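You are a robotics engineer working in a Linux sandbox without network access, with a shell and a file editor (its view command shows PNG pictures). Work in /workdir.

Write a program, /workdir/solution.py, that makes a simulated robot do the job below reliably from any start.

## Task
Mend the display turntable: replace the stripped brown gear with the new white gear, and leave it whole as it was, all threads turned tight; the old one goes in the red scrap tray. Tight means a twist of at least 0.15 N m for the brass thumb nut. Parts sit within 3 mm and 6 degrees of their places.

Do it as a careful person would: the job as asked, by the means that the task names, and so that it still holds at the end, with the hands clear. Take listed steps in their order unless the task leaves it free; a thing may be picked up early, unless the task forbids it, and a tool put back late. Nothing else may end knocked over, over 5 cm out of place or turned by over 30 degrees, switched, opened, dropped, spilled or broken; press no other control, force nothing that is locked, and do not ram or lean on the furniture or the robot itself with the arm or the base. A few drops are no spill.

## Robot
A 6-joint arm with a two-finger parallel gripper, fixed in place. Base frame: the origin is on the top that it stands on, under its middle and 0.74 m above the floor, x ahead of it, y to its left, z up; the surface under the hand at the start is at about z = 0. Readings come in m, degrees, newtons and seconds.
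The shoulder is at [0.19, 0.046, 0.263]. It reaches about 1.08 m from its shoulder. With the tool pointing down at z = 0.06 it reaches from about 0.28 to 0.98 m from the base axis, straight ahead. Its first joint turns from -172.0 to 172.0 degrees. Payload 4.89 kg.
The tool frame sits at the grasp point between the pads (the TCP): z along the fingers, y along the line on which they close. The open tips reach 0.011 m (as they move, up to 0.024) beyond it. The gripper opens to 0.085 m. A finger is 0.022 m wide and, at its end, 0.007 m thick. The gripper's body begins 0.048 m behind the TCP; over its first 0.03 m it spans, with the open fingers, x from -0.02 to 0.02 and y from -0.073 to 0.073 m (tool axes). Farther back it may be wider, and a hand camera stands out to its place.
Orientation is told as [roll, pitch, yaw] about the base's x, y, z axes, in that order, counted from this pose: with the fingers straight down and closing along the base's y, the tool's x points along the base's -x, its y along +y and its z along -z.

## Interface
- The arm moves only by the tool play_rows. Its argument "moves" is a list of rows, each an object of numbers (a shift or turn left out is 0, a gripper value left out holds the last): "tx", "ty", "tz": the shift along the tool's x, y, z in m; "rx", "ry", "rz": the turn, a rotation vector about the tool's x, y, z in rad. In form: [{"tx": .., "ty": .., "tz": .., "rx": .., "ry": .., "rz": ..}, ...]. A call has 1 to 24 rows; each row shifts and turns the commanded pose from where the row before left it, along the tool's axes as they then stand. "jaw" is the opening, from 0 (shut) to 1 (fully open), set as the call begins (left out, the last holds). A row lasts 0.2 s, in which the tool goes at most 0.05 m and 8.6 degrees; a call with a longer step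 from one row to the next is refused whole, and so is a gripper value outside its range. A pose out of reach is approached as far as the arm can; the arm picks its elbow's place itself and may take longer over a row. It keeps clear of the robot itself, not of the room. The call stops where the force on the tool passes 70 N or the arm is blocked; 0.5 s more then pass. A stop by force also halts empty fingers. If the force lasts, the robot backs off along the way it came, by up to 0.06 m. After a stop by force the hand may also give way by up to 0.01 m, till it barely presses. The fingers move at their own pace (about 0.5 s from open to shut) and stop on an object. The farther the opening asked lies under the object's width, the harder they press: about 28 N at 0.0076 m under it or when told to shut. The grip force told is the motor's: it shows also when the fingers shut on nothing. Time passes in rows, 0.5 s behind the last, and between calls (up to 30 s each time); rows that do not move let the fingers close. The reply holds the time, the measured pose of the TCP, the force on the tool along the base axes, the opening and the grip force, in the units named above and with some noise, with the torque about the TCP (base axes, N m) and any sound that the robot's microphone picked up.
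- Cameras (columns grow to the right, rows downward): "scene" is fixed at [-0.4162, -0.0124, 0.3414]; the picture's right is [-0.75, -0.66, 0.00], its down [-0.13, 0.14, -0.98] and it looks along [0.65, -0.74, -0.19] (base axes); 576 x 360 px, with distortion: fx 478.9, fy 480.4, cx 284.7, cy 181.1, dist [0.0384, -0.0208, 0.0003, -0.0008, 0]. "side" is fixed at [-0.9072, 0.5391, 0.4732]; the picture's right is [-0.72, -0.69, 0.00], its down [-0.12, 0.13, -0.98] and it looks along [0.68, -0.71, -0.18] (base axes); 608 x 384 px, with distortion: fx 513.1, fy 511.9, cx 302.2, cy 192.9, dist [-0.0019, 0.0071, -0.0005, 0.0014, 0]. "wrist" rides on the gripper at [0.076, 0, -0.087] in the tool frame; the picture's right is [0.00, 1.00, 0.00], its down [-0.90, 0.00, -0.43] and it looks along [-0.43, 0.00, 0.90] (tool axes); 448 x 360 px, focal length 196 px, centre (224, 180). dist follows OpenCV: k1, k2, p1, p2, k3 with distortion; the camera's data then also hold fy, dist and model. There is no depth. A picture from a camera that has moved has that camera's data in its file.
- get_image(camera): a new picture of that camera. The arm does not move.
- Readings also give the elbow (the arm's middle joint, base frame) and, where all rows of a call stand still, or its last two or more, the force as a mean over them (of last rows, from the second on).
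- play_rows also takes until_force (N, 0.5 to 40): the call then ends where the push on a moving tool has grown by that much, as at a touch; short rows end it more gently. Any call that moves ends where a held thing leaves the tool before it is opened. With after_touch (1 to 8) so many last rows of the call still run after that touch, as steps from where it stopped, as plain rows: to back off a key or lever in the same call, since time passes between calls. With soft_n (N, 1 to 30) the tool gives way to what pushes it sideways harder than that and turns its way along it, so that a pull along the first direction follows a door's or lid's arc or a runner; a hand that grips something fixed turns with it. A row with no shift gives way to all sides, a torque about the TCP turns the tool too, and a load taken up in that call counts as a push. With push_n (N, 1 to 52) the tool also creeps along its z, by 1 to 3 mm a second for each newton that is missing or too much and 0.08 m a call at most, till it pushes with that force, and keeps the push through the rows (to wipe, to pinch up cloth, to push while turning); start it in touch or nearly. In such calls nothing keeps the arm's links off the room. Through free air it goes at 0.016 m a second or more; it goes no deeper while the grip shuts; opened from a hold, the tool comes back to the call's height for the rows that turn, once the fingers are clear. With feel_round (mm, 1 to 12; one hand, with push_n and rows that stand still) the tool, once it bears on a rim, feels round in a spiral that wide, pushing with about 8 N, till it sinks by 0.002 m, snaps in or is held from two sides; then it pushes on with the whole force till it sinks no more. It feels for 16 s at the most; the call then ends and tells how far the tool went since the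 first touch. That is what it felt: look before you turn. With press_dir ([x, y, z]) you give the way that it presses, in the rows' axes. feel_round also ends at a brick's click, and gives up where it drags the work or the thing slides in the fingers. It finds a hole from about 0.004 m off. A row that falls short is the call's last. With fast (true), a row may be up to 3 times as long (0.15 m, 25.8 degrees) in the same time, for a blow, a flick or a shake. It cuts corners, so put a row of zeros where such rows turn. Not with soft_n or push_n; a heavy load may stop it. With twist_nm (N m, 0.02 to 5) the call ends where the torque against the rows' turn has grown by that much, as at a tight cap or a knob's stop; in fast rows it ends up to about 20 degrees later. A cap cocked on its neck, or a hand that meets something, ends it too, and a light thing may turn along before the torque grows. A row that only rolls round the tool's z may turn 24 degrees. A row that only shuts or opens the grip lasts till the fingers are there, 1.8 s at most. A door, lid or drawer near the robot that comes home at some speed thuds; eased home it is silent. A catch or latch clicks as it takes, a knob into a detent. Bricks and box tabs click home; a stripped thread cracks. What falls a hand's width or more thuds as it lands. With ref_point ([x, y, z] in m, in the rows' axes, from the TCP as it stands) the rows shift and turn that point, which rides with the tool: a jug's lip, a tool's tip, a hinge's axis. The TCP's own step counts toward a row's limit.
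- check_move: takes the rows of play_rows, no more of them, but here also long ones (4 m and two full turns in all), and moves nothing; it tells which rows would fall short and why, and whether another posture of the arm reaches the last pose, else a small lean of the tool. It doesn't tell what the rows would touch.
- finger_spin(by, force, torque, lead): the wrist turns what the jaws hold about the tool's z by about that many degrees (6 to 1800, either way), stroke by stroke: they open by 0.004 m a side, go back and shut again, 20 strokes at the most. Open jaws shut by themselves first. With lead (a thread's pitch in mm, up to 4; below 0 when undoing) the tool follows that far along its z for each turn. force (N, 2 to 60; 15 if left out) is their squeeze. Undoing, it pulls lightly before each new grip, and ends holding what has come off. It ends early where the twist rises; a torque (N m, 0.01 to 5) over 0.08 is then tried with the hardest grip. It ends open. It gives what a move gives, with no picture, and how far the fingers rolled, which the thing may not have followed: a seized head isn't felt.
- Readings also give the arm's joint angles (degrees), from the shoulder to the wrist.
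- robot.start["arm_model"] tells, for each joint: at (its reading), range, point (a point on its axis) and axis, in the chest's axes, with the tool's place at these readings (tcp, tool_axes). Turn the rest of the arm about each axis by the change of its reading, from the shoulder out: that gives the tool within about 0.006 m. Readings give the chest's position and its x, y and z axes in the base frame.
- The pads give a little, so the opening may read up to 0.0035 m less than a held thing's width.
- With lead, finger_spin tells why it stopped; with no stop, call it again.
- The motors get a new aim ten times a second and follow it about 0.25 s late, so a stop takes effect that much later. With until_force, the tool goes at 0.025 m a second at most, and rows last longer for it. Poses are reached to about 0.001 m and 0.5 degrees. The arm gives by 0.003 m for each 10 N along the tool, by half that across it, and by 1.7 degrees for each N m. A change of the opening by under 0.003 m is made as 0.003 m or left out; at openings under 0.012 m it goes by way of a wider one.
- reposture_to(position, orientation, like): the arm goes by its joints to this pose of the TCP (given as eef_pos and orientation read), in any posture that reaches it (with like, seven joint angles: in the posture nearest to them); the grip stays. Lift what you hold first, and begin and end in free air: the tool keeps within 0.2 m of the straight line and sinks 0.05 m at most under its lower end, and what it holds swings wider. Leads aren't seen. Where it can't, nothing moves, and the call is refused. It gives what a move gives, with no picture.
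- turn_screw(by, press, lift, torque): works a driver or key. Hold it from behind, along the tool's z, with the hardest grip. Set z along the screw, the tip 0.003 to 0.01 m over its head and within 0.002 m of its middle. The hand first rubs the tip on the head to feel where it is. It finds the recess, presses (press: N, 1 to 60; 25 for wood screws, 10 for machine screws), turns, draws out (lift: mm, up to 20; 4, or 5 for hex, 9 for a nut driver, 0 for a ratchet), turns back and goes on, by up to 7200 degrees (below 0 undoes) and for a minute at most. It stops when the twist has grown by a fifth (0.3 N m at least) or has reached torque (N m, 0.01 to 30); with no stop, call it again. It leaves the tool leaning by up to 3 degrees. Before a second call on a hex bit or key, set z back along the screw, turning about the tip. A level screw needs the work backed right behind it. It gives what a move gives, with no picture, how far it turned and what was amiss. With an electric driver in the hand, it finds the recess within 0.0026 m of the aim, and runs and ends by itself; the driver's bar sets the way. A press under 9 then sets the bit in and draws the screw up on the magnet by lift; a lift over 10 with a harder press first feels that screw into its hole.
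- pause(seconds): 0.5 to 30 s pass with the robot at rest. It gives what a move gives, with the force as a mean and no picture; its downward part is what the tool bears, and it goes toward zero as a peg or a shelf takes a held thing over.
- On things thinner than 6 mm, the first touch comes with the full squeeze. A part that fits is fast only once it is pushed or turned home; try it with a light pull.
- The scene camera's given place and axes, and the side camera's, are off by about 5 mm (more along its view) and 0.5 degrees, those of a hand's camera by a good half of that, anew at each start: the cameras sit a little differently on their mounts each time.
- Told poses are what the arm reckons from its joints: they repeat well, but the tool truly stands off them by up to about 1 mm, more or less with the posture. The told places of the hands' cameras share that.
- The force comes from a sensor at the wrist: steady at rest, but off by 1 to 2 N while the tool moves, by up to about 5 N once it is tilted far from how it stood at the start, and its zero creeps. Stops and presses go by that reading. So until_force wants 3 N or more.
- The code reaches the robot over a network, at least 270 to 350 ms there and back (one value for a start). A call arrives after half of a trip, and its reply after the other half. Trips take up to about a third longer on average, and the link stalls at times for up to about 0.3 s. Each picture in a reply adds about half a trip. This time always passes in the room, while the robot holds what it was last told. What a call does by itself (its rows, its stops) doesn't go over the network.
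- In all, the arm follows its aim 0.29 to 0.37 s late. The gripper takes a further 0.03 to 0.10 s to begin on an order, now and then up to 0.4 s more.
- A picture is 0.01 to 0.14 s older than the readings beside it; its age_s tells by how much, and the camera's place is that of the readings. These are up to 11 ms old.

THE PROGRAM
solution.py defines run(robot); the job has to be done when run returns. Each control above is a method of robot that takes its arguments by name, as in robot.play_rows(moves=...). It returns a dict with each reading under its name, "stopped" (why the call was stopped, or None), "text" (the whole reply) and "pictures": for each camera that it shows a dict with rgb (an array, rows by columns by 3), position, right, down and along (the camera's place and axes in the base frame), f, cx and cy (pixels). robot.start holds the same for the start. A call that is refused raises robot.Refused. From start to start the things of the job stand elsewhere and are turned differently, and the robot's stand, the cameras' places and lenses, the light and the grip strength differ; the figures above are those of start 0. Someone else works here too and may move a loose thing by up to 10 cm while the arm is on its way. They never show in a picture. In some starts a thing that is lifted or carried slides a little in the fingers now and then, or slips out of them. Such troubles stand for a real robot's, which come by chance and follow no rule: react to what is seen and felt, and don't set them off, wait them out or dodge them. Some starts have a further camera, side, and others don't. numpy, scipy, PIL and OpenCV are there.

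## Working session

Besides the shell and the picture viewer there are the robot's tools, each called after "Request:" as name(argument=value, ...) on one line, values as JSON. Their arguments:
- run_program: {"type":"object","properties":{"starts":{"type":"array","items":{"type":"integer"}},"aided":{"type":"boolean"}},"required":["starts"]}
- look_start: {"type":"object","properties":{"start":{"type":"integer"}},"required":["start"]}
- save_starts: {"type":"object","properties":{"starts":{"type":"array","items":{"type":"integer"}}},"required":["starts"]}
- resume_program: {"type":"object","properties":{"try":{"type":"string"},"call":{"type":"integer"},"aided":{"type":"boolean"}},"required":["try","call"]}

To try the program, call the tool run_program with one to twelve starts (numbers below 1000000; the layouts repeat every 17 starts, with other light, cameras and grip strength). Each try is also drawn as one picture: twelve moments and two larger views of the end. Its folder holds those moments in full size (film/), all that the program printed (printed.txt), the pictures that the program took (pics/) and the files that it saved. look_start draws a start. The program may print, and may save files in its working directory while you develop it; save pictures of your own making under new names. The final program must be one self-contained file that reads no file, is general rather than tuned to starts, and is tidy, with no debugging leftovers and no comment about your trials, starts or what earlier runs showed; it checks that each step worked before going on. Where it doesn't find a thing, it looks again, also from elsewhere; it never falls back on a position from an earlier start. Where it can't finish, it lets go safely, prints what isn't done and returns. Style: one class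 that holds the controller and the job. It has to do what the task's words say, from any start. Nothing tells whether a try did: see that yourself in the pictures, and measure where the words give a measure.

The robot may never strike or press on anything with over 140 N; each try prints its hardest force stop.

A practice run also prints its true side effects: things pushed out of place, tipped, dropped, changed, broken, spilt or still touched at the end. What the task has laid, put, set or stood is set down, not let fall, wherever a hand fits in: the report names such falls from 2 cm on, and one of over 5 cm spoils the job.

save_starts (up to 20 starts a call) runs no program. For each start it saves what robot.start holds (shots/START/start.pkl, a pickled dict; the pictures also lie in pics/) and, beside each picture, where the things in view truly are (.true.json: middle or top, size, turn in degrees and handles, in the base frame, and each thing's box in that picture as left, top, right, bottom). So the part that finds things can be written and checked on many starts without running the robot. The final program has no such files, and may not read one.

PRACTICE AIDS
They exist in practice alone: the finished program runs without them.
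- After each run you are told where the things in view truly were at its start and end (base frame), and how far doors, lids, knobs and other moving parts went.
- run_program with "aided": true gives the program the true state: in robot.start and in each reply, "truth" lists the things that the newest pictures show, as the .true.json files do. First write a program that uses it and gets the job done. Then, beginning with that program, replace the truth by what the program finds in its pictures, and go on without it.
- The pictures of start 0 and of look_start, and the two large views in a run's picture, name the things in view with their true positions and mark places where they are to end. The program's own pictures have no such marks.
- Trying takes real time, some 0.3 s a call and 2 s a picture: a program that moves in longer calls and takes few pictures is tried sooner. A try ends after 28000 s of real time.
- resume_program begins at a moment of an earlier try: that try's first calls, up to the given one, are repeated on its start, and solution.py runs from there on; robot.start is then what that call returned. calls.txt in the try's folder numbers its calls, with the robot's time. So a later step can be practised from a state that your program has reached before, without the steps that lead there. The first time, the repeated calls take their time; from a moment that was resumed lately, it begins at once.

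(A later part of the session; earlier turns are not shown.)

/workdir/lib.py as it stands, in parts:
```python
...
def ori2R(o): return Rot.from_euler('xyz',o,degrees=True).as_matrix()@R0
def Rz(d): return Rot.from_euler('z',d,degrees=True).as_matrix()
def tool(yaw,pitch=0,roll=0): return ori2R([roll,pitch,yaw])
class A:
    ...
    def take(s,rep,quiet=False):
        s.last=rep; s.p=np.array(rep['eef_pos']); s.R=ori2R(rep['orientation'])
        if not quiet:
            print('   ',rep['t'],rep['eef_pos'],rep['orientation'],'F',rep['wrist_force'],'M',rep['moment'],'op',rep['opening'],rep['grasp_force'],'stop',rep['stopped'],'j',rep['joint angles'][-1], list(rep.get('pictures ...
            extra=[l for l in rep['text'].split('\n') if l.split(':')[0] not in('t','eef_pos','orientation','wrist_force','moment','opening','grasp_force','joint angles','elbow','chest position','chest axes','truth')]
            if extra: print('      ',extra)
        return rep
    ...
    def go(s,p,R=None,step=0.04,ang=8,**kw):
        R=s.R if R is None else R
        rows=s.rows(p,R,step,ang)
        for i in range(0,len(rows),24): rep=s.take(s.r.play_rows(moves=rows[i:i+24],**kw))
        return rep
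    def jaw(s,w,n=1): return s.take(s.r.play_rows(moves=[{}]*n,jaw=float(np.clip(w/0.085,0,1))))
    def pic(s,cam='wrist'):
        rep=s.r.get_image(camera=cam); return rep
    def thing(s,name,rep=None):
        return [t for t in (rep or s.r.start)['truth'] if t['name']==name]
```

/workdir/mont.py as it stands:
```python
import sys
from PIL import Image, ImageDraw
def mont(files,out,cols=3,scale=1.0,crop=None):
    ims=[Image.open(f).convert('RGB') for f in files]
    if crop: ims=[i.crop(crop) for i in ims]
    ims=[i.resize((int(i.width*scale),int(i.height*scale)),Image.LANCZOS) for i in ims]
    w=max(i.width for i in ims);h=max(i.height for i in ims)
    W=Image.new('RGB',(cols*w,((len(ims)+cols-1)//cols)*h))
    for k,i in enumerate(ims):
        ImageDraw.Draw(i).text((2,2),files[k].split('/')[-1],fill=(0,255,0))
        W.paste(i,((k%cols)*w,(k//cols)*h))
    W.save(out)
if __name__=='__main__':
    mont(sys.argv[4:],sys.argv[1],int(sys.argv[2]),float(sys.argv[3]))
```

View /workdir/tmp/a.png

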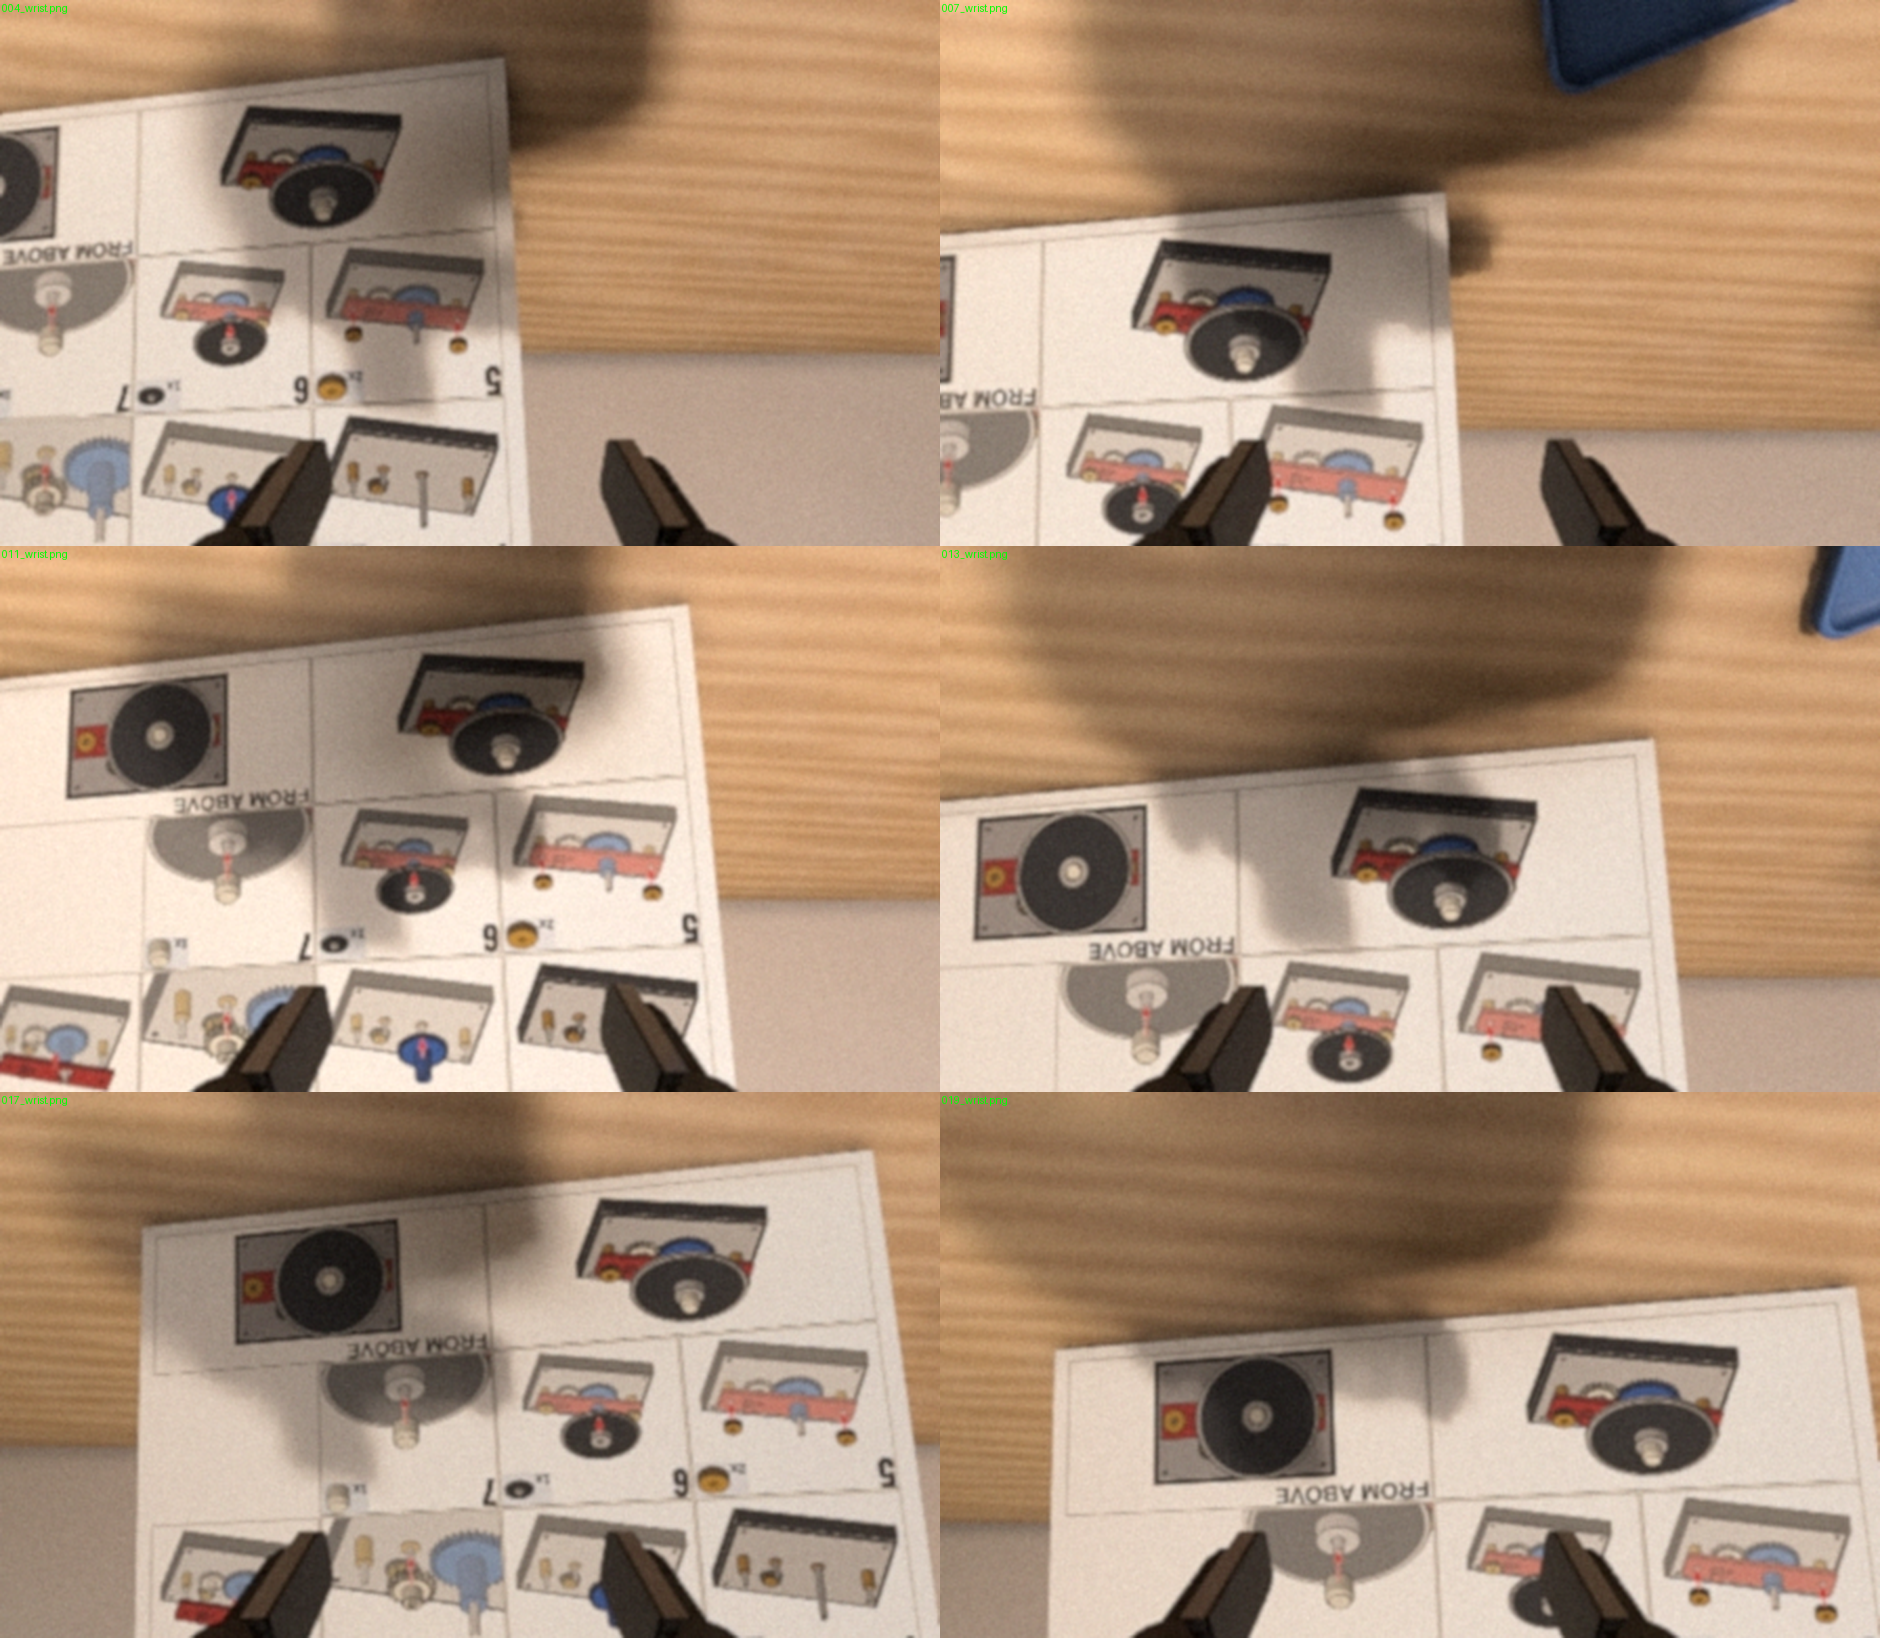

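View /workdir/tmp/b.png

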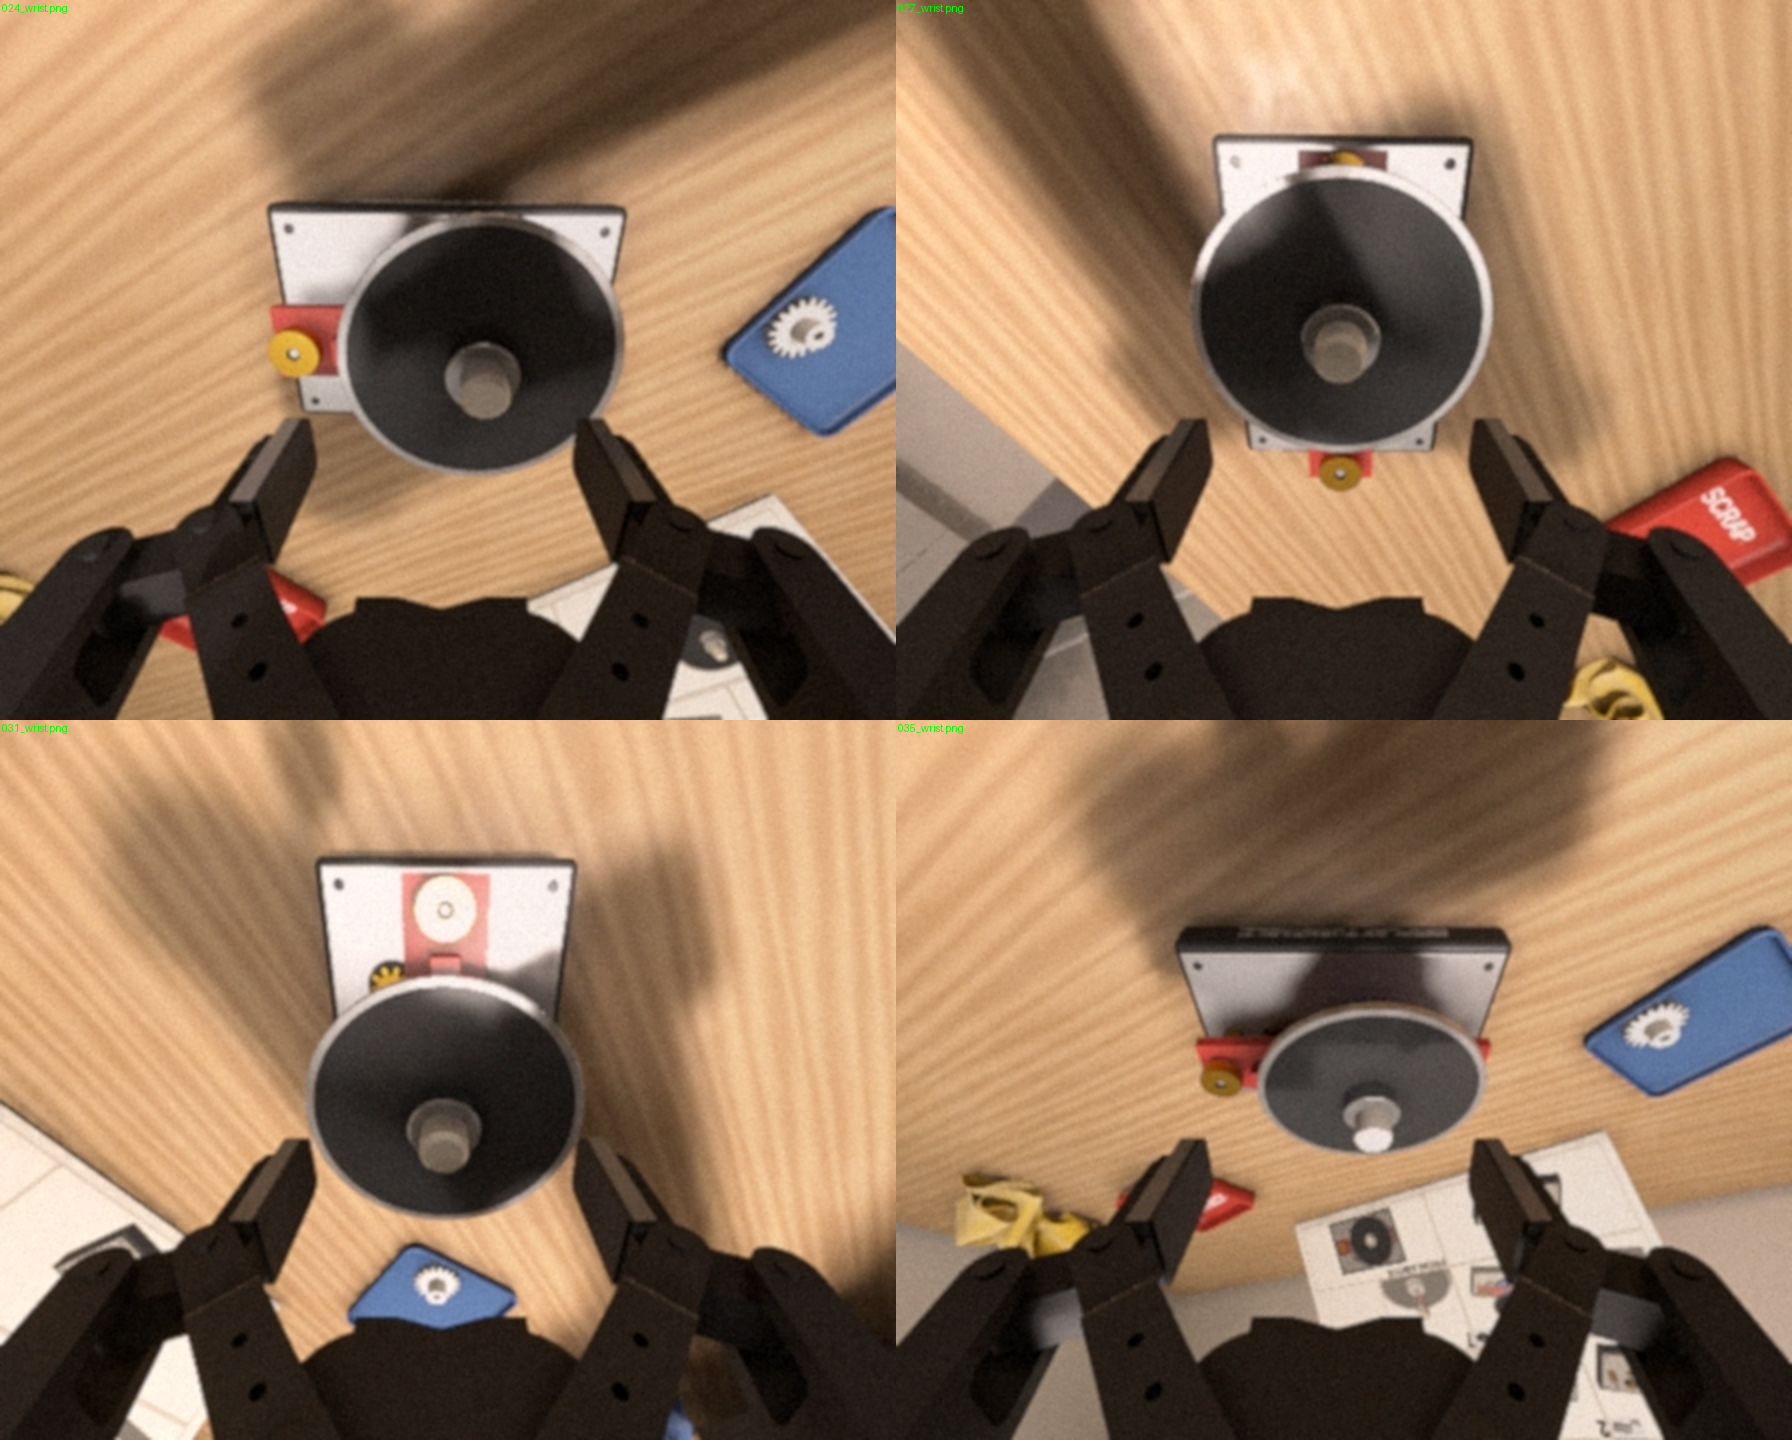

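```bash
cd /workdir; python3 - <<'EOF'
import pickle,numpy as np
from lib import *
for s in range(17):
    d=pickle.load(open(f'shots/{s}/start.pkl','rb'))
    R=ori2R(d['orientation']);p=np.array(d['eef_pos']);c=d['pictures']['wrist']
    print(s,(R.T@(c['position']-p)).round(4),(R.T@c['along']).round(3),(R.T@c['right']).round(3),c['f'],c['cx'],c['cy'])
EOF
sed -i "s/'chest axes','truth')\]/'chest axes','truth') and not l.startswith('joints allow')]/" lib.py
cat > body.py <<'EOF'
def run(robot):
    a=A(robot)
    rep=a.go([0.32,-0.6,0.33],tool(0))
    a.go([0.36,-0.6,0.33],tool(0,-20))
    rep=a.pic()
    L=a.thing('turntable leaflet',rep); print(L)
    c=np.array(L[0]['centre']); Y=L[0]['yaw']+90
    for (z,x) in ((0.27,0.0),(0.19,-0.05)):
      for y in (0.14,0.05,-0.05,-0.14):
        p=np.array([c[0],c[1],0])+Rz(Y)@[x-0.025,y,z]
        a.go(p,tool(Y,-55)); a.pic()
    a.go([0.36,-0.6,0.33],tool(0,-20))
EOF
cat lib.py body.py > solution.py
```

```text
0 [ 0.0773  0.0002 -0.0871] [-0.429 -0.002  0.903] [0.001 1.    0.002] 195.6 224.0 180.0
1 [ 0.0767  0.0003 -0.0867] [-0.432  0.001  0.902] [-0.001  1.    -0.001] 195.6 224.0 180.0
2 [ 0.0764  0.0008 -0.0872] [-0.43  -0.002  0.903] [0.001 1.    0.002] 195.6 224.0 180.0
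3 [ 0.0752  0.0003 -0.0866] [-0.431  0.001  0.902] [-0.001  1.    -0.001] 195.6 224.0 180.0
4 [ 0.0764  0.001  -0.087 ] [-0.43  -0.001  0.903] [-0.001  1.     0.   ] 195.6 224.0 180.0
5 [ 0.0755 -0.0005 -0.0865] [-0.429  0.     0.903] [0.001 1.    0.   ] 195.6 224.0 180.0
6 [ 0.0753 -0.0008 -0.087 ] [-0.43   0.     0.903] [ 0.  1. -0.] 195.6 224.0 180.0
7 [ 0.0773 -0.0003 -0.087 ] [-0.431  0.001  0.902] [-0.     1.    -0.001] 195.6 224.0 180.0
8 [ 0.077   0.001  -0.0873] [-0.432 -0.001  0.902] [-0.     1.     0.001] 195.6 224.0 180.0
9 [ 0.0753 -0.0003 -0.0872] [-0.43   0.     0.903] [0.002 1.    0.   ] 195.6 224.0 180.0
10 [ 0.0755 -0.0003 -0.087 ] [-0.43   0.002  0.903] [ 0.001  1.    -0.001] 195.6 224.0 180.0
11 [ 0.0773 -0.0002 -0.087 ] [-0.43   0.001  0.903] [ 0.001  1.    -0.   ] 195.6 224.0 180.0
12 [ 0.0752 -0.0003 -0.0869] [-0.432  0.     0.902] [-0.002  1.    -0.001] 195.6 224.0 180.0
13 [ 0.0756  0.0006 -0.087 ] [-0.43  -0.     0.903] [-0.  1.  0.] 195.6 224.0 180.0
14 [ 0.0756 -0.0009 -0.0874] [-0.432  0.     0.902] [0.001 1.    0.   ] 195.6 224.0 180.0
15 [ 0.0756 -0.0013 -0.0873] [-0.43   0.001  0.903] [ 0.     1.    -0.001] 195.6 224.0 180.0
16 [ 0.0755 -0.001  -0.0872] [-0.431  0.     0.902] [0.001 1.    0.   ] 195.6 224.0 180.0
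```

Request:
run_program(starts=[1], aided=true)

```text
start 1: the program ran to its end; ended at 26 s after 20 calls; force stops 0; side effects: none; picture: runs/003_start1/film.png
truly, at the start (base frame, m): turntable base middle [0.287, -0.618, 0.054], turned -132.0 degrees; large blue gear middle [0.297, -0.606, 0.053], turned -132.0 degrees; new white gear middle [0.311, -0.338, 0.014], turned -178.0 degrees; red gear bridge middle [0.287, -0.618, 0.061], turned -132.0 degrees; turntable platter middle [0.297, -0.606, 0.087], turned -132.0 degrees; brass thumb nut middle [0.336, -0.563, 0.066], turned -132.0 degrees; brass thumb nut middle [0.237, -0.673, 0.066], turned -132.0 degrees; white spindle cap middle [0.297, -0.606, 0.106], turned -132.0 degrees; stripped brown gear middle [0.265, -0.645, 0.039], turned -132.0 degrees; red scrap tray top [0.27, -0.87, 0.004], turned -85.0 degrees; blue t-shirt middle [0.287, -0.092, 0.046], its own corners (two of the hem, then the upper outer ends) [[0.293, -0.065, 0.046], [0.195, -0.104, 0.001], [0.272, -0.067, 0.001], [0.353, -0.208, 0.001]], the middle of its top edge [0.277, -0.123, 0.008], 12% lying open; blue spares tray middle [0.339, -0.364, 0.006], turned -90.0 degrees
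truly, at the end (base frame, m): turntable base middle [0.287, -0.618, 0.054], turned -132.0 degrees; large blue gear middle [0.297, -0.606, 0.053], turned -132.0 degrees; new white gear middle [0.311, -0.338, 0.014], turned -178.0 degrees; red gear bridge middle [0.287, -0.618, 0.061], turned -132.0 degrees; turntable platter middle [0.297, -0.606, 0.087], turned -132.0 degrees; brass thumb nut middle [0.336, -0.563, 0.066], turned -132.0 degrees; brass thumb nut middle [0.237, -0.673, 0.066], turned -132.0 degrees; white spindle cap middle [0.297, -0.606, 0.106], turned -132.0 degrees; stripped brown gear middle [0.265, -0.645, 0.039], turned -132.0 degrees; red scrap tray top [0.27, -0.87, 0.004], turned -85.0 degrees; turntable leaflet middle [0.521, -0.68, 0.133], turned -91.0 degrees; blue spares tray middle [0.339, -0.364, 0.006], turned -90.0 degrees; red scrap tray middle [0.27, -0.87, 0.011], turned -85.0 degrees
    3.1 [0.3195, -0.5994, 0.3299] [0.1, 0.0, 0.0] F [0.2, 0.2, -0.1] M [-0.03, 0.06, -0.02] op 0.0852 0.0 stop None j -78.5 []
    4.7 [0.3602, -0.6003, 0.3306] [-0.2, -19.9, 0.1] F [0.0, -0.4, 1.5] M [0.05, 0.06, 0.02] op 0.0852 0.1 stop None j -81.7 []
[{'name': 'turntable leaflet', 'centre': [0.521, -0.68, 0.133], 'size': [0.42, 0.193, 0.265], 'yaw': -91.0, 'tilt': 0, 'foot_top_z': [0.0, 0.265]}]
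    7.3 [0.4992, -0.5394, 0.2692] [0.1, -55.0, -1.2] F [0.6, -1.8, 4.8] M [0.18, 0.63, 0.22] op 0.0852 0.1 stop None j -69.5 []
    9.4 [0.4964, -0.6294, 0.2703] [0.3, -55.2, -1.3] F [0.4, -1.6, 4.5] M [0.15, 0.6, 0.2] op 0.0852 0.1 stop None j -72.5 []
    11.5 [0.4953, -0.7297, 0.2705] [-0.2, -55.2, -0.6] F [0.4, -1.1, 4.3] M [0.14, 0.56, 0.16] op 0.0852 0.1 stop None j -75.0 []
    13.6 [0.4937, -0.8193, 0.27] [0.1, -54.7, -1.0] F [0.7, -1.6, 4.4] M [0.17, 0.6, 0.2] op 0.0852 0.0 stop None j -76.4 []
    16.7 [0.4495, -0.5392, 0.1899] [-0.3, -54.8, -0.9] F [0.6, -1.5, 4.5] M [0.16, 0.59, 0.19] op 0.0852 0.1 stop None j -77.5 []
    18.8 [0.4467, -0.6283, 0.1889] [0.0, -55.1, -1.0] F [0.4, -1.5, 4.5] M [0.16, 0.59, 0.19] op 0.0852 0.0 stop None j -79.7 []
    20.9 [0.4447, -0.7283, 0.1893] [0.1, -55.0, -1.1] F [0.9, -1.5, 4.8] M [0.15, 0.65, 0.21] op 0.0852 0.0 stop None j -81.2 []
    22.9 [0.444, -0.8185, 0.1906] [0.0, -55.0, -1.0] F [0.4, -1.7, 4.6] M [0.19, 0.59, 0.24] op 0.0852 0.1 stop None j -82.0 []
    25.9 [0.3593, -0.6005, 0.3299] [-0.2, -20.5, -0.1] F [0.1, -1.1, 1.2] M [0.18, 0.09, 0.07] op 0.0852 0.1 stop None j -81.8 []
```

```bash
cd /workdir/runs/003_start1/pics; python3 -c "
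import sys,glob; sys.path.insert(0,'/workdir')
from PIL import Image
f=sorted(glob.glob('*wrist.png'))[2:]
print(f)
W=Image.new('RGB',(1792,1000))
for k,i in enumerate([1,3,5,6]):
    W.paste(Image.open(f[i]).crop((0,0,448,250)).rotate(180).resize((896,500),Image.LANCZOS),((k%2)*896,(k//2)*500))
W.save('/workdir/tmp/a.png')
"
```

```text
['006_wrist.png', '008_wrist.png', '011_wrist.png', '013_wrist.png', '016_wrist.png', '018_wrist.png', '020_wrist.png', '023_wrist.png']
```

View /workdir/tmp/a.png

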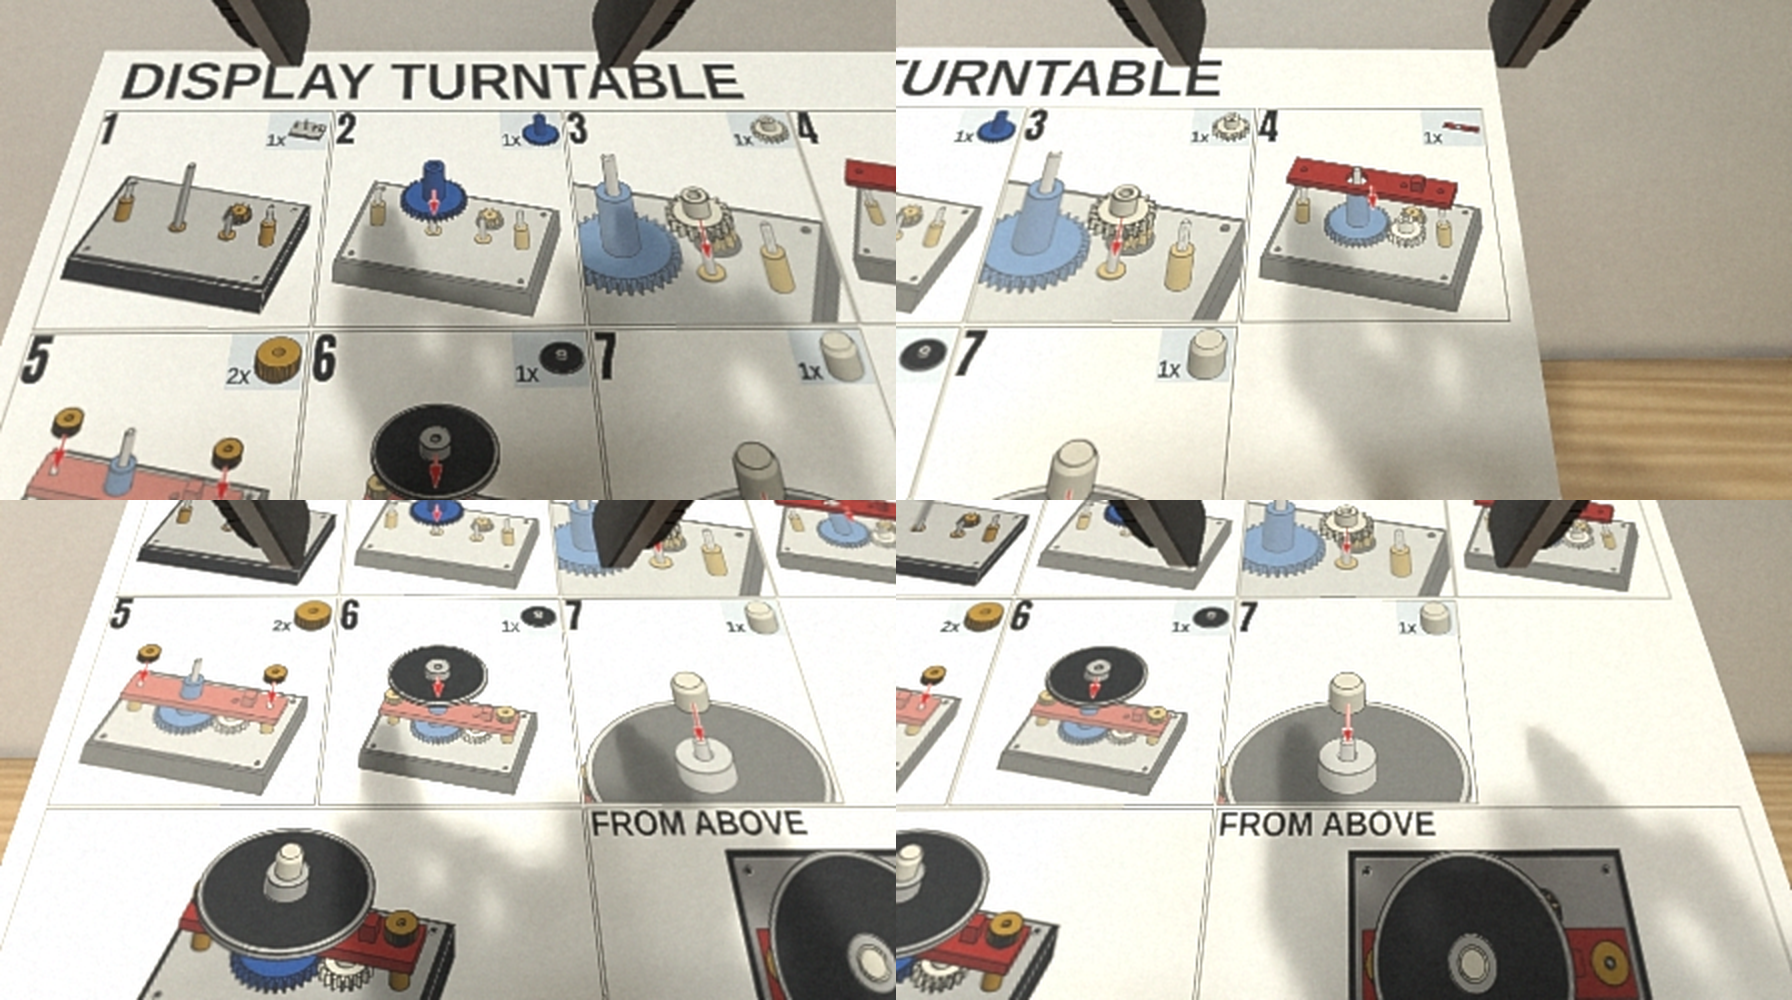

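```bash
cd /workdir; cat > body.py <<'EOF'
def run(robot):
    a=A(robot)
    c=np.array([0.659,0.2086,0]); Y=-2.0
    W=lambda x,y,z: c+Rz(Y)@[x,y,z]
    def orbit(x,z,yaws,back=0.0):
        for yw in yaws:
            a.go(W(x,0,z)+Rz(yw)@[back,0,0],tool(yw),ang=8); a.pic()
    a.go(W(0,0,0.25),tool(Y)); a.pic()
    orbit(-0.016,0.15,[Y+90,Y+180-30])
    orbit(-0.016,0.15,[Y,Y-90])
    a.go(W(-0.016,0,0.16),tool(Y-90)); a.jaw(0.04)
    a.go(W(-0.016,0,0.1225),tool(Y-90),step=0.01); a.pic()
    print('grip cap'); a.jaw(0.0); a.pic()
    for i in range(6):
        a.go(a.p+[0,0,0.003],step=0.001)
    a.go(W(-0.016,0,0.17),tool(Y-90)); r=a.pic(); print(r['truth'])
    a.go(W(-0.10,-0.15,0.17),tool(Y-90))
    a.go(W(-0.10,-0.15,0.04),tool(Y-90))
    a.go(W(-0.10,-0.15,0.015),tool(Y-90),step=0.002,until_force=4)
    a.jaw(0.05); a.pic()
    a.go(W(-0.10,-0.15,0.17),tool(Y-90))
    a.go(W(-0.016,0,0.15),tool(Y-90)); a.pic()
    a.go(W(-0.016,0,0.1095),tool(Y-90),step=0.01); a.pic()
    print('grip platter'); a.jaw(0.0); a.pic()
    for i in range(3):
        a.go(a.p+[0,0,0.003],step=0.001)
    a.go(W(-0.016,0,0.17),tool(Y-90),step=0.01); r=a.pic(); print(r['truth'])
    a.go(W(0.10,-0.16,0.17),tool(Y-90))
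    a.go(W(0.10,-0.16,0.045),tool(Y-90))
    a.go(W(0.10,-0.16,0.015),tool(Y-90),step=0.002,until_force=4)
    a.jaw(0.085); a.pic()
    a.go(W(0.10,-0.16,0.17),tool(Y-90))
    orbit(0,0.13,[Y-90,Y,Y+90,Y+150],0.03)
    orbit(0.06,0.10,[Y+90,Y,Y-90],0.02)
    r=a.pic(); print(r['truth'])
EOF
cat lib.py body.py > solution.py
```

```text
(no output)
```

Request:
run_program(starts=[4], aided=true)

```text
start 4: the program ran to its end; ended at 100 s after 62 calls; force stops 0; side effects: none; picture: runs/004_start4/film.png
truly, at the start (base frame, m): turntable base middle [0.659, 0.209, 0.054], turned -2.0 degrees; large blue gear middle [0.643, 0.209, 0.053], turned -2.0 degrees; new white gear middle [0.35, 0.331, 0.014], turned -92.0 degrees; red gear bridge middle [0.659, 0.209, 0.061], turned -2.0 degrees; turntable platter middle [0.643, 0.209, 0.087], turned -2.0 degrees; brass thumb nut middle [0.585, 0.211, 0.066], turned -2.0 degrees; brass thumb nut middle [0.733, 0.206, 0.066], turned -2.0 degrees; white spindle cap middle [0.643, 0.209, 0.106], turned -2.0 degrees; stripped brown gear middle [0.694, 0.209, 0.039], turned -2.0 degrees; red scrap tray top [0.868, 0.306, 0.004], turned 10.0 degrees; blue spares tray middle [0.375, 0.309, 0.006], turned 7.0 degrees
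truly, at the end (base frame, m): turntable base middle [0.698, 0.227, 0.054], turned -5.0 degrees; large blue gear middle [0.683, 0.229, 0.053], turned -5.0 degrees; new white gear middle [0.35, 0.331, 0.014], turned -92.0 degrees; red gear bridge middle [0.698, 0.227, 0.061], turned -5.0 degrees; turntable platter middle [0.753, 0.046, 0.009], turned -1.0 degrees; brass thumb nut middle [0.625, 0.234, 0.066], turned -5.0 degrees; brass thumb nut middle [0.772, 0.22, 0.066], turned -5.0 degrees; white spindle cap middle [0.553, 0.063, 0.009], turned -2.0 degrees; stripped brown gear middle [0.733, 0.225, 0.039], turned -5.0 degrees; red scrap tray top [0.868, 0.306, 0.004], turned 10.0 degrees; red scrap tray middle [0.868, 0.306, 0.011], turned 10.0 degrees; turntable leaflet middle [0.599, 0.52, 0.133], turned 6.0 degrees; blue spares tray middle [0.375, 0.309, 0.006], turned 7.0 degrees; yellow duster middle [1.126, 0.243, 0.016], its own corners [[1.093, 0.288, 0.001], [1.18, 0.353, 0.001], [1.086, 0.149, 0.005], [1.053, 0.131, 0.011]], 24% lying open
[0.9, -0.1, 88.2] F [-14.8, -3.3, 7.5] M [0.11, 0.19, 0.09] op 0.0857 2.3 stop None j -80.3 []
    94.4 [0.7422, 0.2063, 0.0984] [0.0, -0.6, -2.2] F [-0.8, -0.5, -0.3] M [0.05, -0.13, -0.01] op 0.085 0.0 stop None j 8.2 []
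    98.3 [0.718, 0.1863, 0.0998] [0.5, -0.1, -91.9] F [-0.3, -0.5, -0.2] M [0.08, -0.05, -0.01] op 0.085 0.0 stop None j 96.5 []
[{'name': 'turntable base', 'centre': [0.698, 0.227, 0.054], 'size': [0.194, 0.132, 0.107], 'yaw': -5.0, 'tilt': 0, 'foot_top_z': [0.0, 0.107]}, {'name': 'large blue gear', 'centre': [0.683, 0.229, 0.053], 'size': [0.067, 0.067, 0.049], 'yaw': -5.0, 'tilt': 0, 'foot_top_z': [0.029, 0.078]}, {'name': 'new white gear', 'centre': [0.35, 0.331, 0.014], 'size': [0.039, 0.039, 0.021], 'yaw': -92.0, 'tilt': 0, 'foot_top_z': [0.004, 0.025]}, {'name': 'red gear bridge', 'centre': [0.698, 0.227, 0.061], 'size': [0.176, 0.038, 0.02], 'yaw': -5.0, 'tilt': 0, 'foot_top_z': [0.051, 0.071]}, {'name': 'turntable platter', 'centre': [0.753, 0.046, 0.009], 'size': [0.129, 0.129, 0.018], 'yaw': -1.0, 'tilt': 0, 'foot_top_z': [0.0, 0.018]}, {'name': 'brass thumb nut', 'centre': [0.625, 0.234, 0.066], 'size': [0.025, 0.025, 0.014], 'yaw': -5.0, 'tilt': 0, 'foot_top_z': [0.059, 0.073]}, {'name': 'brass thumb nut', 'centre': [0.772, 0.22, 0.066], 'size': [0.025, 0.025, 0.014], 'yaw': -5.0, 'tilt': 0, 'foot_top_z': [0.059, 0.073]}, {'name': 'white spindle cap', 'centre': [0.553, 0.063, 0.009], 'size': [0.02, 0.02, 0.017], 'yaw': -2.0, 'tilt': 0, 'foot_top_z': [0.0, 0.017]}, {'name': 'stripped brown gear', 'centre': [0.733, 0.225, 0.039], 'size': [0.039, 0.036, 0.021], 'yaw': -5.0, 'tilt': 0, 'foot_top_z': [0.029, 0.05]}, {'name': 'red scrap tray', 'top': [0.868, 0.306, 0.004], 'size': [0.12, 0.12], 'yaw': 10.0}, {'name': 'red scrap tray', 'centre': [0.868, 0.306, 0.011], 'size': [0.13, 0.13, 0.022], 'yaw': 10.0, 'tilt': 0, 'foot_top_z': [0.0, 0.022]}, {'name': 'turntable leaflet', 'centre': [0.599, 0.52, 0.133], 'size': [0.42, 0.193, 0.265], 'yaw': 6.0, 'tilt': 0, 'foot_top_z':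 [0.0, 0.265]}, {'name': 'blue spares tray', 'centre': [0.375, 0.309, 0.006], 'size': [0.12, 0.12, 0.011], 'yaw': 7.0, 'tilt': 0, 'foot_top_z': [0.0, 0.011]}, {'name': 'yellow duster', 'centre': [1.126, 0.243, 0.016], 'corners': [[1.053, 0.131, 0.011], [1.207, 0.203, 0.018], [1.18, 0.353, 0.001], [1.067, 0.315, 0.017]], 'top_z': 0.057, 'own_corners': [[1.093, 0.288, 0.001], [1.18, 0.353, 0.001], [1.086, 0.149, 0.005], [1.053, 0.131, 0.011]], 'lies_open': 0.24}]
```

```bash
cd /workdir; grep -v "^\[{" runs/004_start4/printed.txt | cut -c1-220; cd runs/004_start4/pics; ls *wrist.png | tr '\n' ' '; python3 -c "
import sys,glob; sys.path.insert(0,'/workdir')
from mont import mont
f=sorted(glob.glob('*wrist.png'))
mont(f[6:15],'/workdir/tmp/a.png',3,1.3)
mont(f[15:21],'/workdir/tmp/b.png',2,2,(0,0,448,260))
"
```

```text
    1.8 [0.6594, 0.2088, 0.2502] [0.1, 0.1, -1.9] F [0.6, 0.1, -0.2] M [-0.02, 0.05, 0.01] op 0.0853 0.1 stop None j 8.8 []
    5.7 [0.643, 0.2082, 0.1489] [0.1, 0.2, 87.7] F [0.0, -0.4, 0.3] M [0.06, -0.03, 0.01] op 0.0853 0.0 stop None j -80.5 []
    8.9 [0.6428, 0.2092, 0.15] [-0.1, 0.1, 148.3] F [-0.4, -0.4, 0.5] M [0.05, -0.08, 0.0] op 0.0853 0.1 stop None j -141.0 []
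    14.2 [0.6427, 0.2093, 0.1499] [0.0, -0.1, -2.2] F [0.7, -0.3, 0.3] M [0.03, 0.08, 0.0] op 0.0853 0.0 stop None j 9.5 []
    18.1 [0.6429, 0.2095, 0.1498] [0.0, 0.0, -92.0] F [0.4, -0.3, 0.5] M [0.03, 0.06, 0.0] op 0.0853 0.0 stop None j 99.3 []
    19.8 [0.6427, 0.2094, 0.1603] [0.0, 0.0, -91.9] F [0.2, -0.9, -0.7] M [0.13, 0.01, -0.01] op 0.0853 0.1 stop None j 99.2 []
    21.4 [0.6427, 0.2094, 0.1604] [0.0, 0.0, -91.9] F [0.2, -0.6, -0.5] M [0.08, 0.01, -0.01] op 0.0403 0.0 stop None j 99.2 []
       ['mean force: [0.24, -0.53, -0.76]']
    23.2 [0.6425, 0.2089, 0.1223] [0.0, 0.0, -91.9] F [0.1, -0.3, 0.6] M [0.04, 0.0, 0.01] op 0.0403 0.1 stop None j 99.1 []
grip cap
    25.1 [0.643, 0.2085, 0.1228] [0.0, 0.0, -91.9] F [2.0, -0.4, 1.4] M [0.06, -0.08, 0.0] op 0.0191 38.6 stop None j 99.1 []
       ['mean force: [1.24, -0.37, 1.12]']
    27.2 [0.643, 0.2085, 0.1228] [0.0, -0.1, -91.9] F [0.8, -0.2, -4.6] M [0.02, -0.09, -0.01] op 0.0191 38.8 stop None j 99.1 []
    28.8 [0.643, 0.2088, 0.1281] [0.0, 0.0, -91.9] F [0.3, -0.1, -0.4] M [0.01, 0.03, -0.02] op 0.0191 38.4 stop None j 99.1 []
       ['heard: pop']
    30.6 [0.6432, 0.2088, 0.1317] [0.0, 0.0, -91.9] F [0.7, -0.3, 0.0] M [0.04, 0.09, -0.02] op 0.0191 38.7 stop None j 99.1 []
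    32.4 [0.6432, 0.2088, 0.1346] [0.0, 0.0, -91.9] F [0.3, -0.9, 0.3] M [0.13, 0.03, -0.02] op 0.0191 38.7 stop None j 99.1 []
    34.2 [0.6431, 0.2089, 0.1377] [0.0, 0.0, -91.9] F [0.2, -0.4, 0.1] M [0.05, 0.02, -0.02] op 0.0191 39.0 stop None j 99.1 []
    36.0 [0.643, 0.2087, 0.1414] [0.0, 0.0, -91.9] F [0.6, 0.0, 0.2] M [0.01, 0.08, -0.02] op 0.0191 38.9 stop None j 99.1 []
    37.1 [0.6431, 0.2094, 0.1695] [-0.1, -0.1, -91.9] F [-0.3, -0.2, 0.3] M [0.03, -0.04, -0.01] op 0.0191 38.7 stop None j 99.2 []
    39.6 [0.5531, 0.0625, 0.1699] [0.0, -0.1, -91.9] F [0.5, -0.5, 0.1] M [0.08, 0.08, 0.0] op 0.0191 38.6 stop None j 83.5 []
    41.5 [0.5546, 0.0627, 0.04] [0.0, 0.3, -92.4] F [0.3, -0.3, 0.6] M [0.04, 0.03, 0.01] op 0.0191 38.4 stop None j 83.8 []
    44.3 [0.5534, 0.0623, 0.0257] [0.0, 0.3, -91.9] F [0.8, -0.7, 1.3] M [0.07, 0.09, 0.0] op 0.0191 38.8 stop stopped in row 10: the force on the tool changed by as much as was asked; the commanded pose now lies on the 
       ["stopped in row 10: the force on the tool changed by as much as was asked; the commanded pose now lies on the row's line, as far along as the tool got"]
    46.0 [0.5534, 0.0624, 0.0257] [0.0, 0.3, -91.9] F [0.1, -0.4, 0.5] M [0.04, 0.0, 0.01] op 0.05 0.1 stop None j 83.3 []
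       ['mean force: [0.37, -0.34, 0.67]']
    48.3 [0.5535, 0.0627, 0.1699] [-0.2, -0.1, -91.9] F [0.3, -0.6, -0.5] M [0.1, 0.03, -0.01] op 0.05 0.1 stop None j 83.5 []
    50.4 [0.6438, 0.21, 0.1495] [0.2, -0.3, -91.9] F [-0.4, 0.2, 0.3] M [-0.04, -0.09, 0.0] op 0.05 0.1 stop None j 99.4 []
    52.9 [0.6426, 0.2082, 0.1101] [-0.2, 0.1, -92.4] F [0.5, 0.4, 0.3] M [-0.05, 0.05, 0.01] op 0.05 0.0 stop None j 99.5 []
grip platter
    55.4 [0.6426, 0.2082, 0.1102] [-0.2, 0.1, -92.4] F [0.4, 0.1, 0.5] M [-0.02, 0.07, 0.01] op 0.031 39.0 stop None j 99.5 []
       ['mean force: [0.45, 0.15, 0.48]']
    57.7 [0.6426, 0.2084, 0.1124] [-0.1, 0.1, -92.4] F [0.5, -0.5, -1.1] M [0.06, 0.01, 0.0] op 0.031 38.9 stop None j 99.5 []
    59.5 [0.6425, 0.2081, 0.1149] [-0.2, 0.0, -92.4] F [0.2, -0.6, -1.4] M [0.07, 0.0, -0.01] op 0.031 38.9 stop None j 99.5 []
    61.3 [0.6425, 0.2083, 0.1183] [-0.1, 0.1, -92.4] F [0.0, -0.6, -1.0] M [0.07, -0.03, -0.02] op 0.031 38.8 stop None j 99.5 []
    63.5 [0.6432, 0.2094, 0.1699] [-0.1, 0.0, -91.9] F [-0.2, 0.0, -0.9] M [0.0, -0.03, -0.03] op 0.031 38.5 stop None j 99.2 []
    66.2 [0.7536, 0.045, 0.1701] [0.1, -0.1, -91.9] F [0.1, -0.2, -0.3] M [0.02, 0.01, 0.0] op 0.031 38.9 stop None j 84.5 []
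    68.0 [0.7534, 0.0463, 0.0449] [0.1, -0.1, -91.9] F [0.0, -0.6, -0.6] M [0.08, -0.02, 0.01] op 0.031 39.1 stop None j 84.6 []
    70.5 [0.7535, 0.0451, 0.0326] [0.0, -0.1, -91.9] F [0.2, -0.5, 0.6] M [0.08, 0.04, 0.0] op 0.031 39.3 stop stopped in row 8: the force on the tool changed by as much as was asked; the commanded pose now lies on the r
       ["stopped in row 8: the force on the tool changed by as much as was asked; the commanded pose now lies on the row's line, as far along as the tool got"]
    72.1 [0.7534, 0.0451, 0.0325] [0.0, -0.1, -91.9] F [-0.1, -0.6, 0.0] M [0.08, -0.03, 0.01] op 0.085 0.0 stop None j 84.5 []
       ['mean force: [0.08, -0.53, 0.42]']
    74.4 [0.7537, 0.0444, 0.171] [-0.1, 0.2, -92.4] F [0.3, 0.1, 0.1] M [-0.02, 0.02, -0.01] op 0.085 0.2 stop None j 84.9 []
    76.4 [0.6575, 0.179, 0.1292] [0.0, 0.0, -91.9] F [0.1, -0.9, 0.2] M [0.14, 0.0, -0.01] op 0.085 0.1 stop None j 96.1 []
    80.4 [0.6891, 0.2074, 0.1308] [0.0, 0.1, -1.8] F [-0.4, -0.7, 0.1] M [0.1, -0.08, 0.0] op 0.085 0.1 stop None j 8.4 []
    84.3 [0.6598, 0.2388, 0.1294] [-0.2, 0.2, 88.0] F [0.1, -1.0, -0.6] M [0.16, 0.0, -0.01] op 0.085 0.1 stop None j -78.2 []
    87.4 [0.6339, 0.2237, 0.1301] [-0.2, 0.0, 147.8] F [-0.2, -0.6, 0.2] M [0.09, -0.04, -0.01] op 0.085 0.0 stop None j -139.1 []
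    90.5 [0.7163, 0.2268, 0.1011] [0.9, -0.1, 88.2] F [-14.8, -3.3, 7.5] M [0.11, 0.19, 0.09] op 0.0857 2.3 stop None j -80.3 []
    94.4 [0.7422, 0.2063, 0.0984] [0.0, -0.6, -2.2] F [-0.8, -0.5, -0.3] M [0.05, -0.13, -0.01] op 0.085 0.0 stop None j 8.2 []
    98.3 [0.718, 0.1863, 0.0998] [0.5, -0.1, -91.9] F [-0.3, -0.5, -0.2] M [0.08, -0.05, -0.01] op 0.085 0.0 stop None j 96.5 []
000_wrist.png 002_wrist.png 005_wrist.png 007_wrist.png 010_wrist.png 012_wrist.png 017_wrist.png 020_wrist.png 030_wrist.png 036_wrist.png 040_wrist.png 042_wrist.png 045_wrist.png 051_wrist.png 057_wrist.png 061_wrist.png 064_wrist.png 066_wrist.png 069_wrist.png 071_wrist.png 074_wrist.png 076_wrist.png 077_wrist.png 
```

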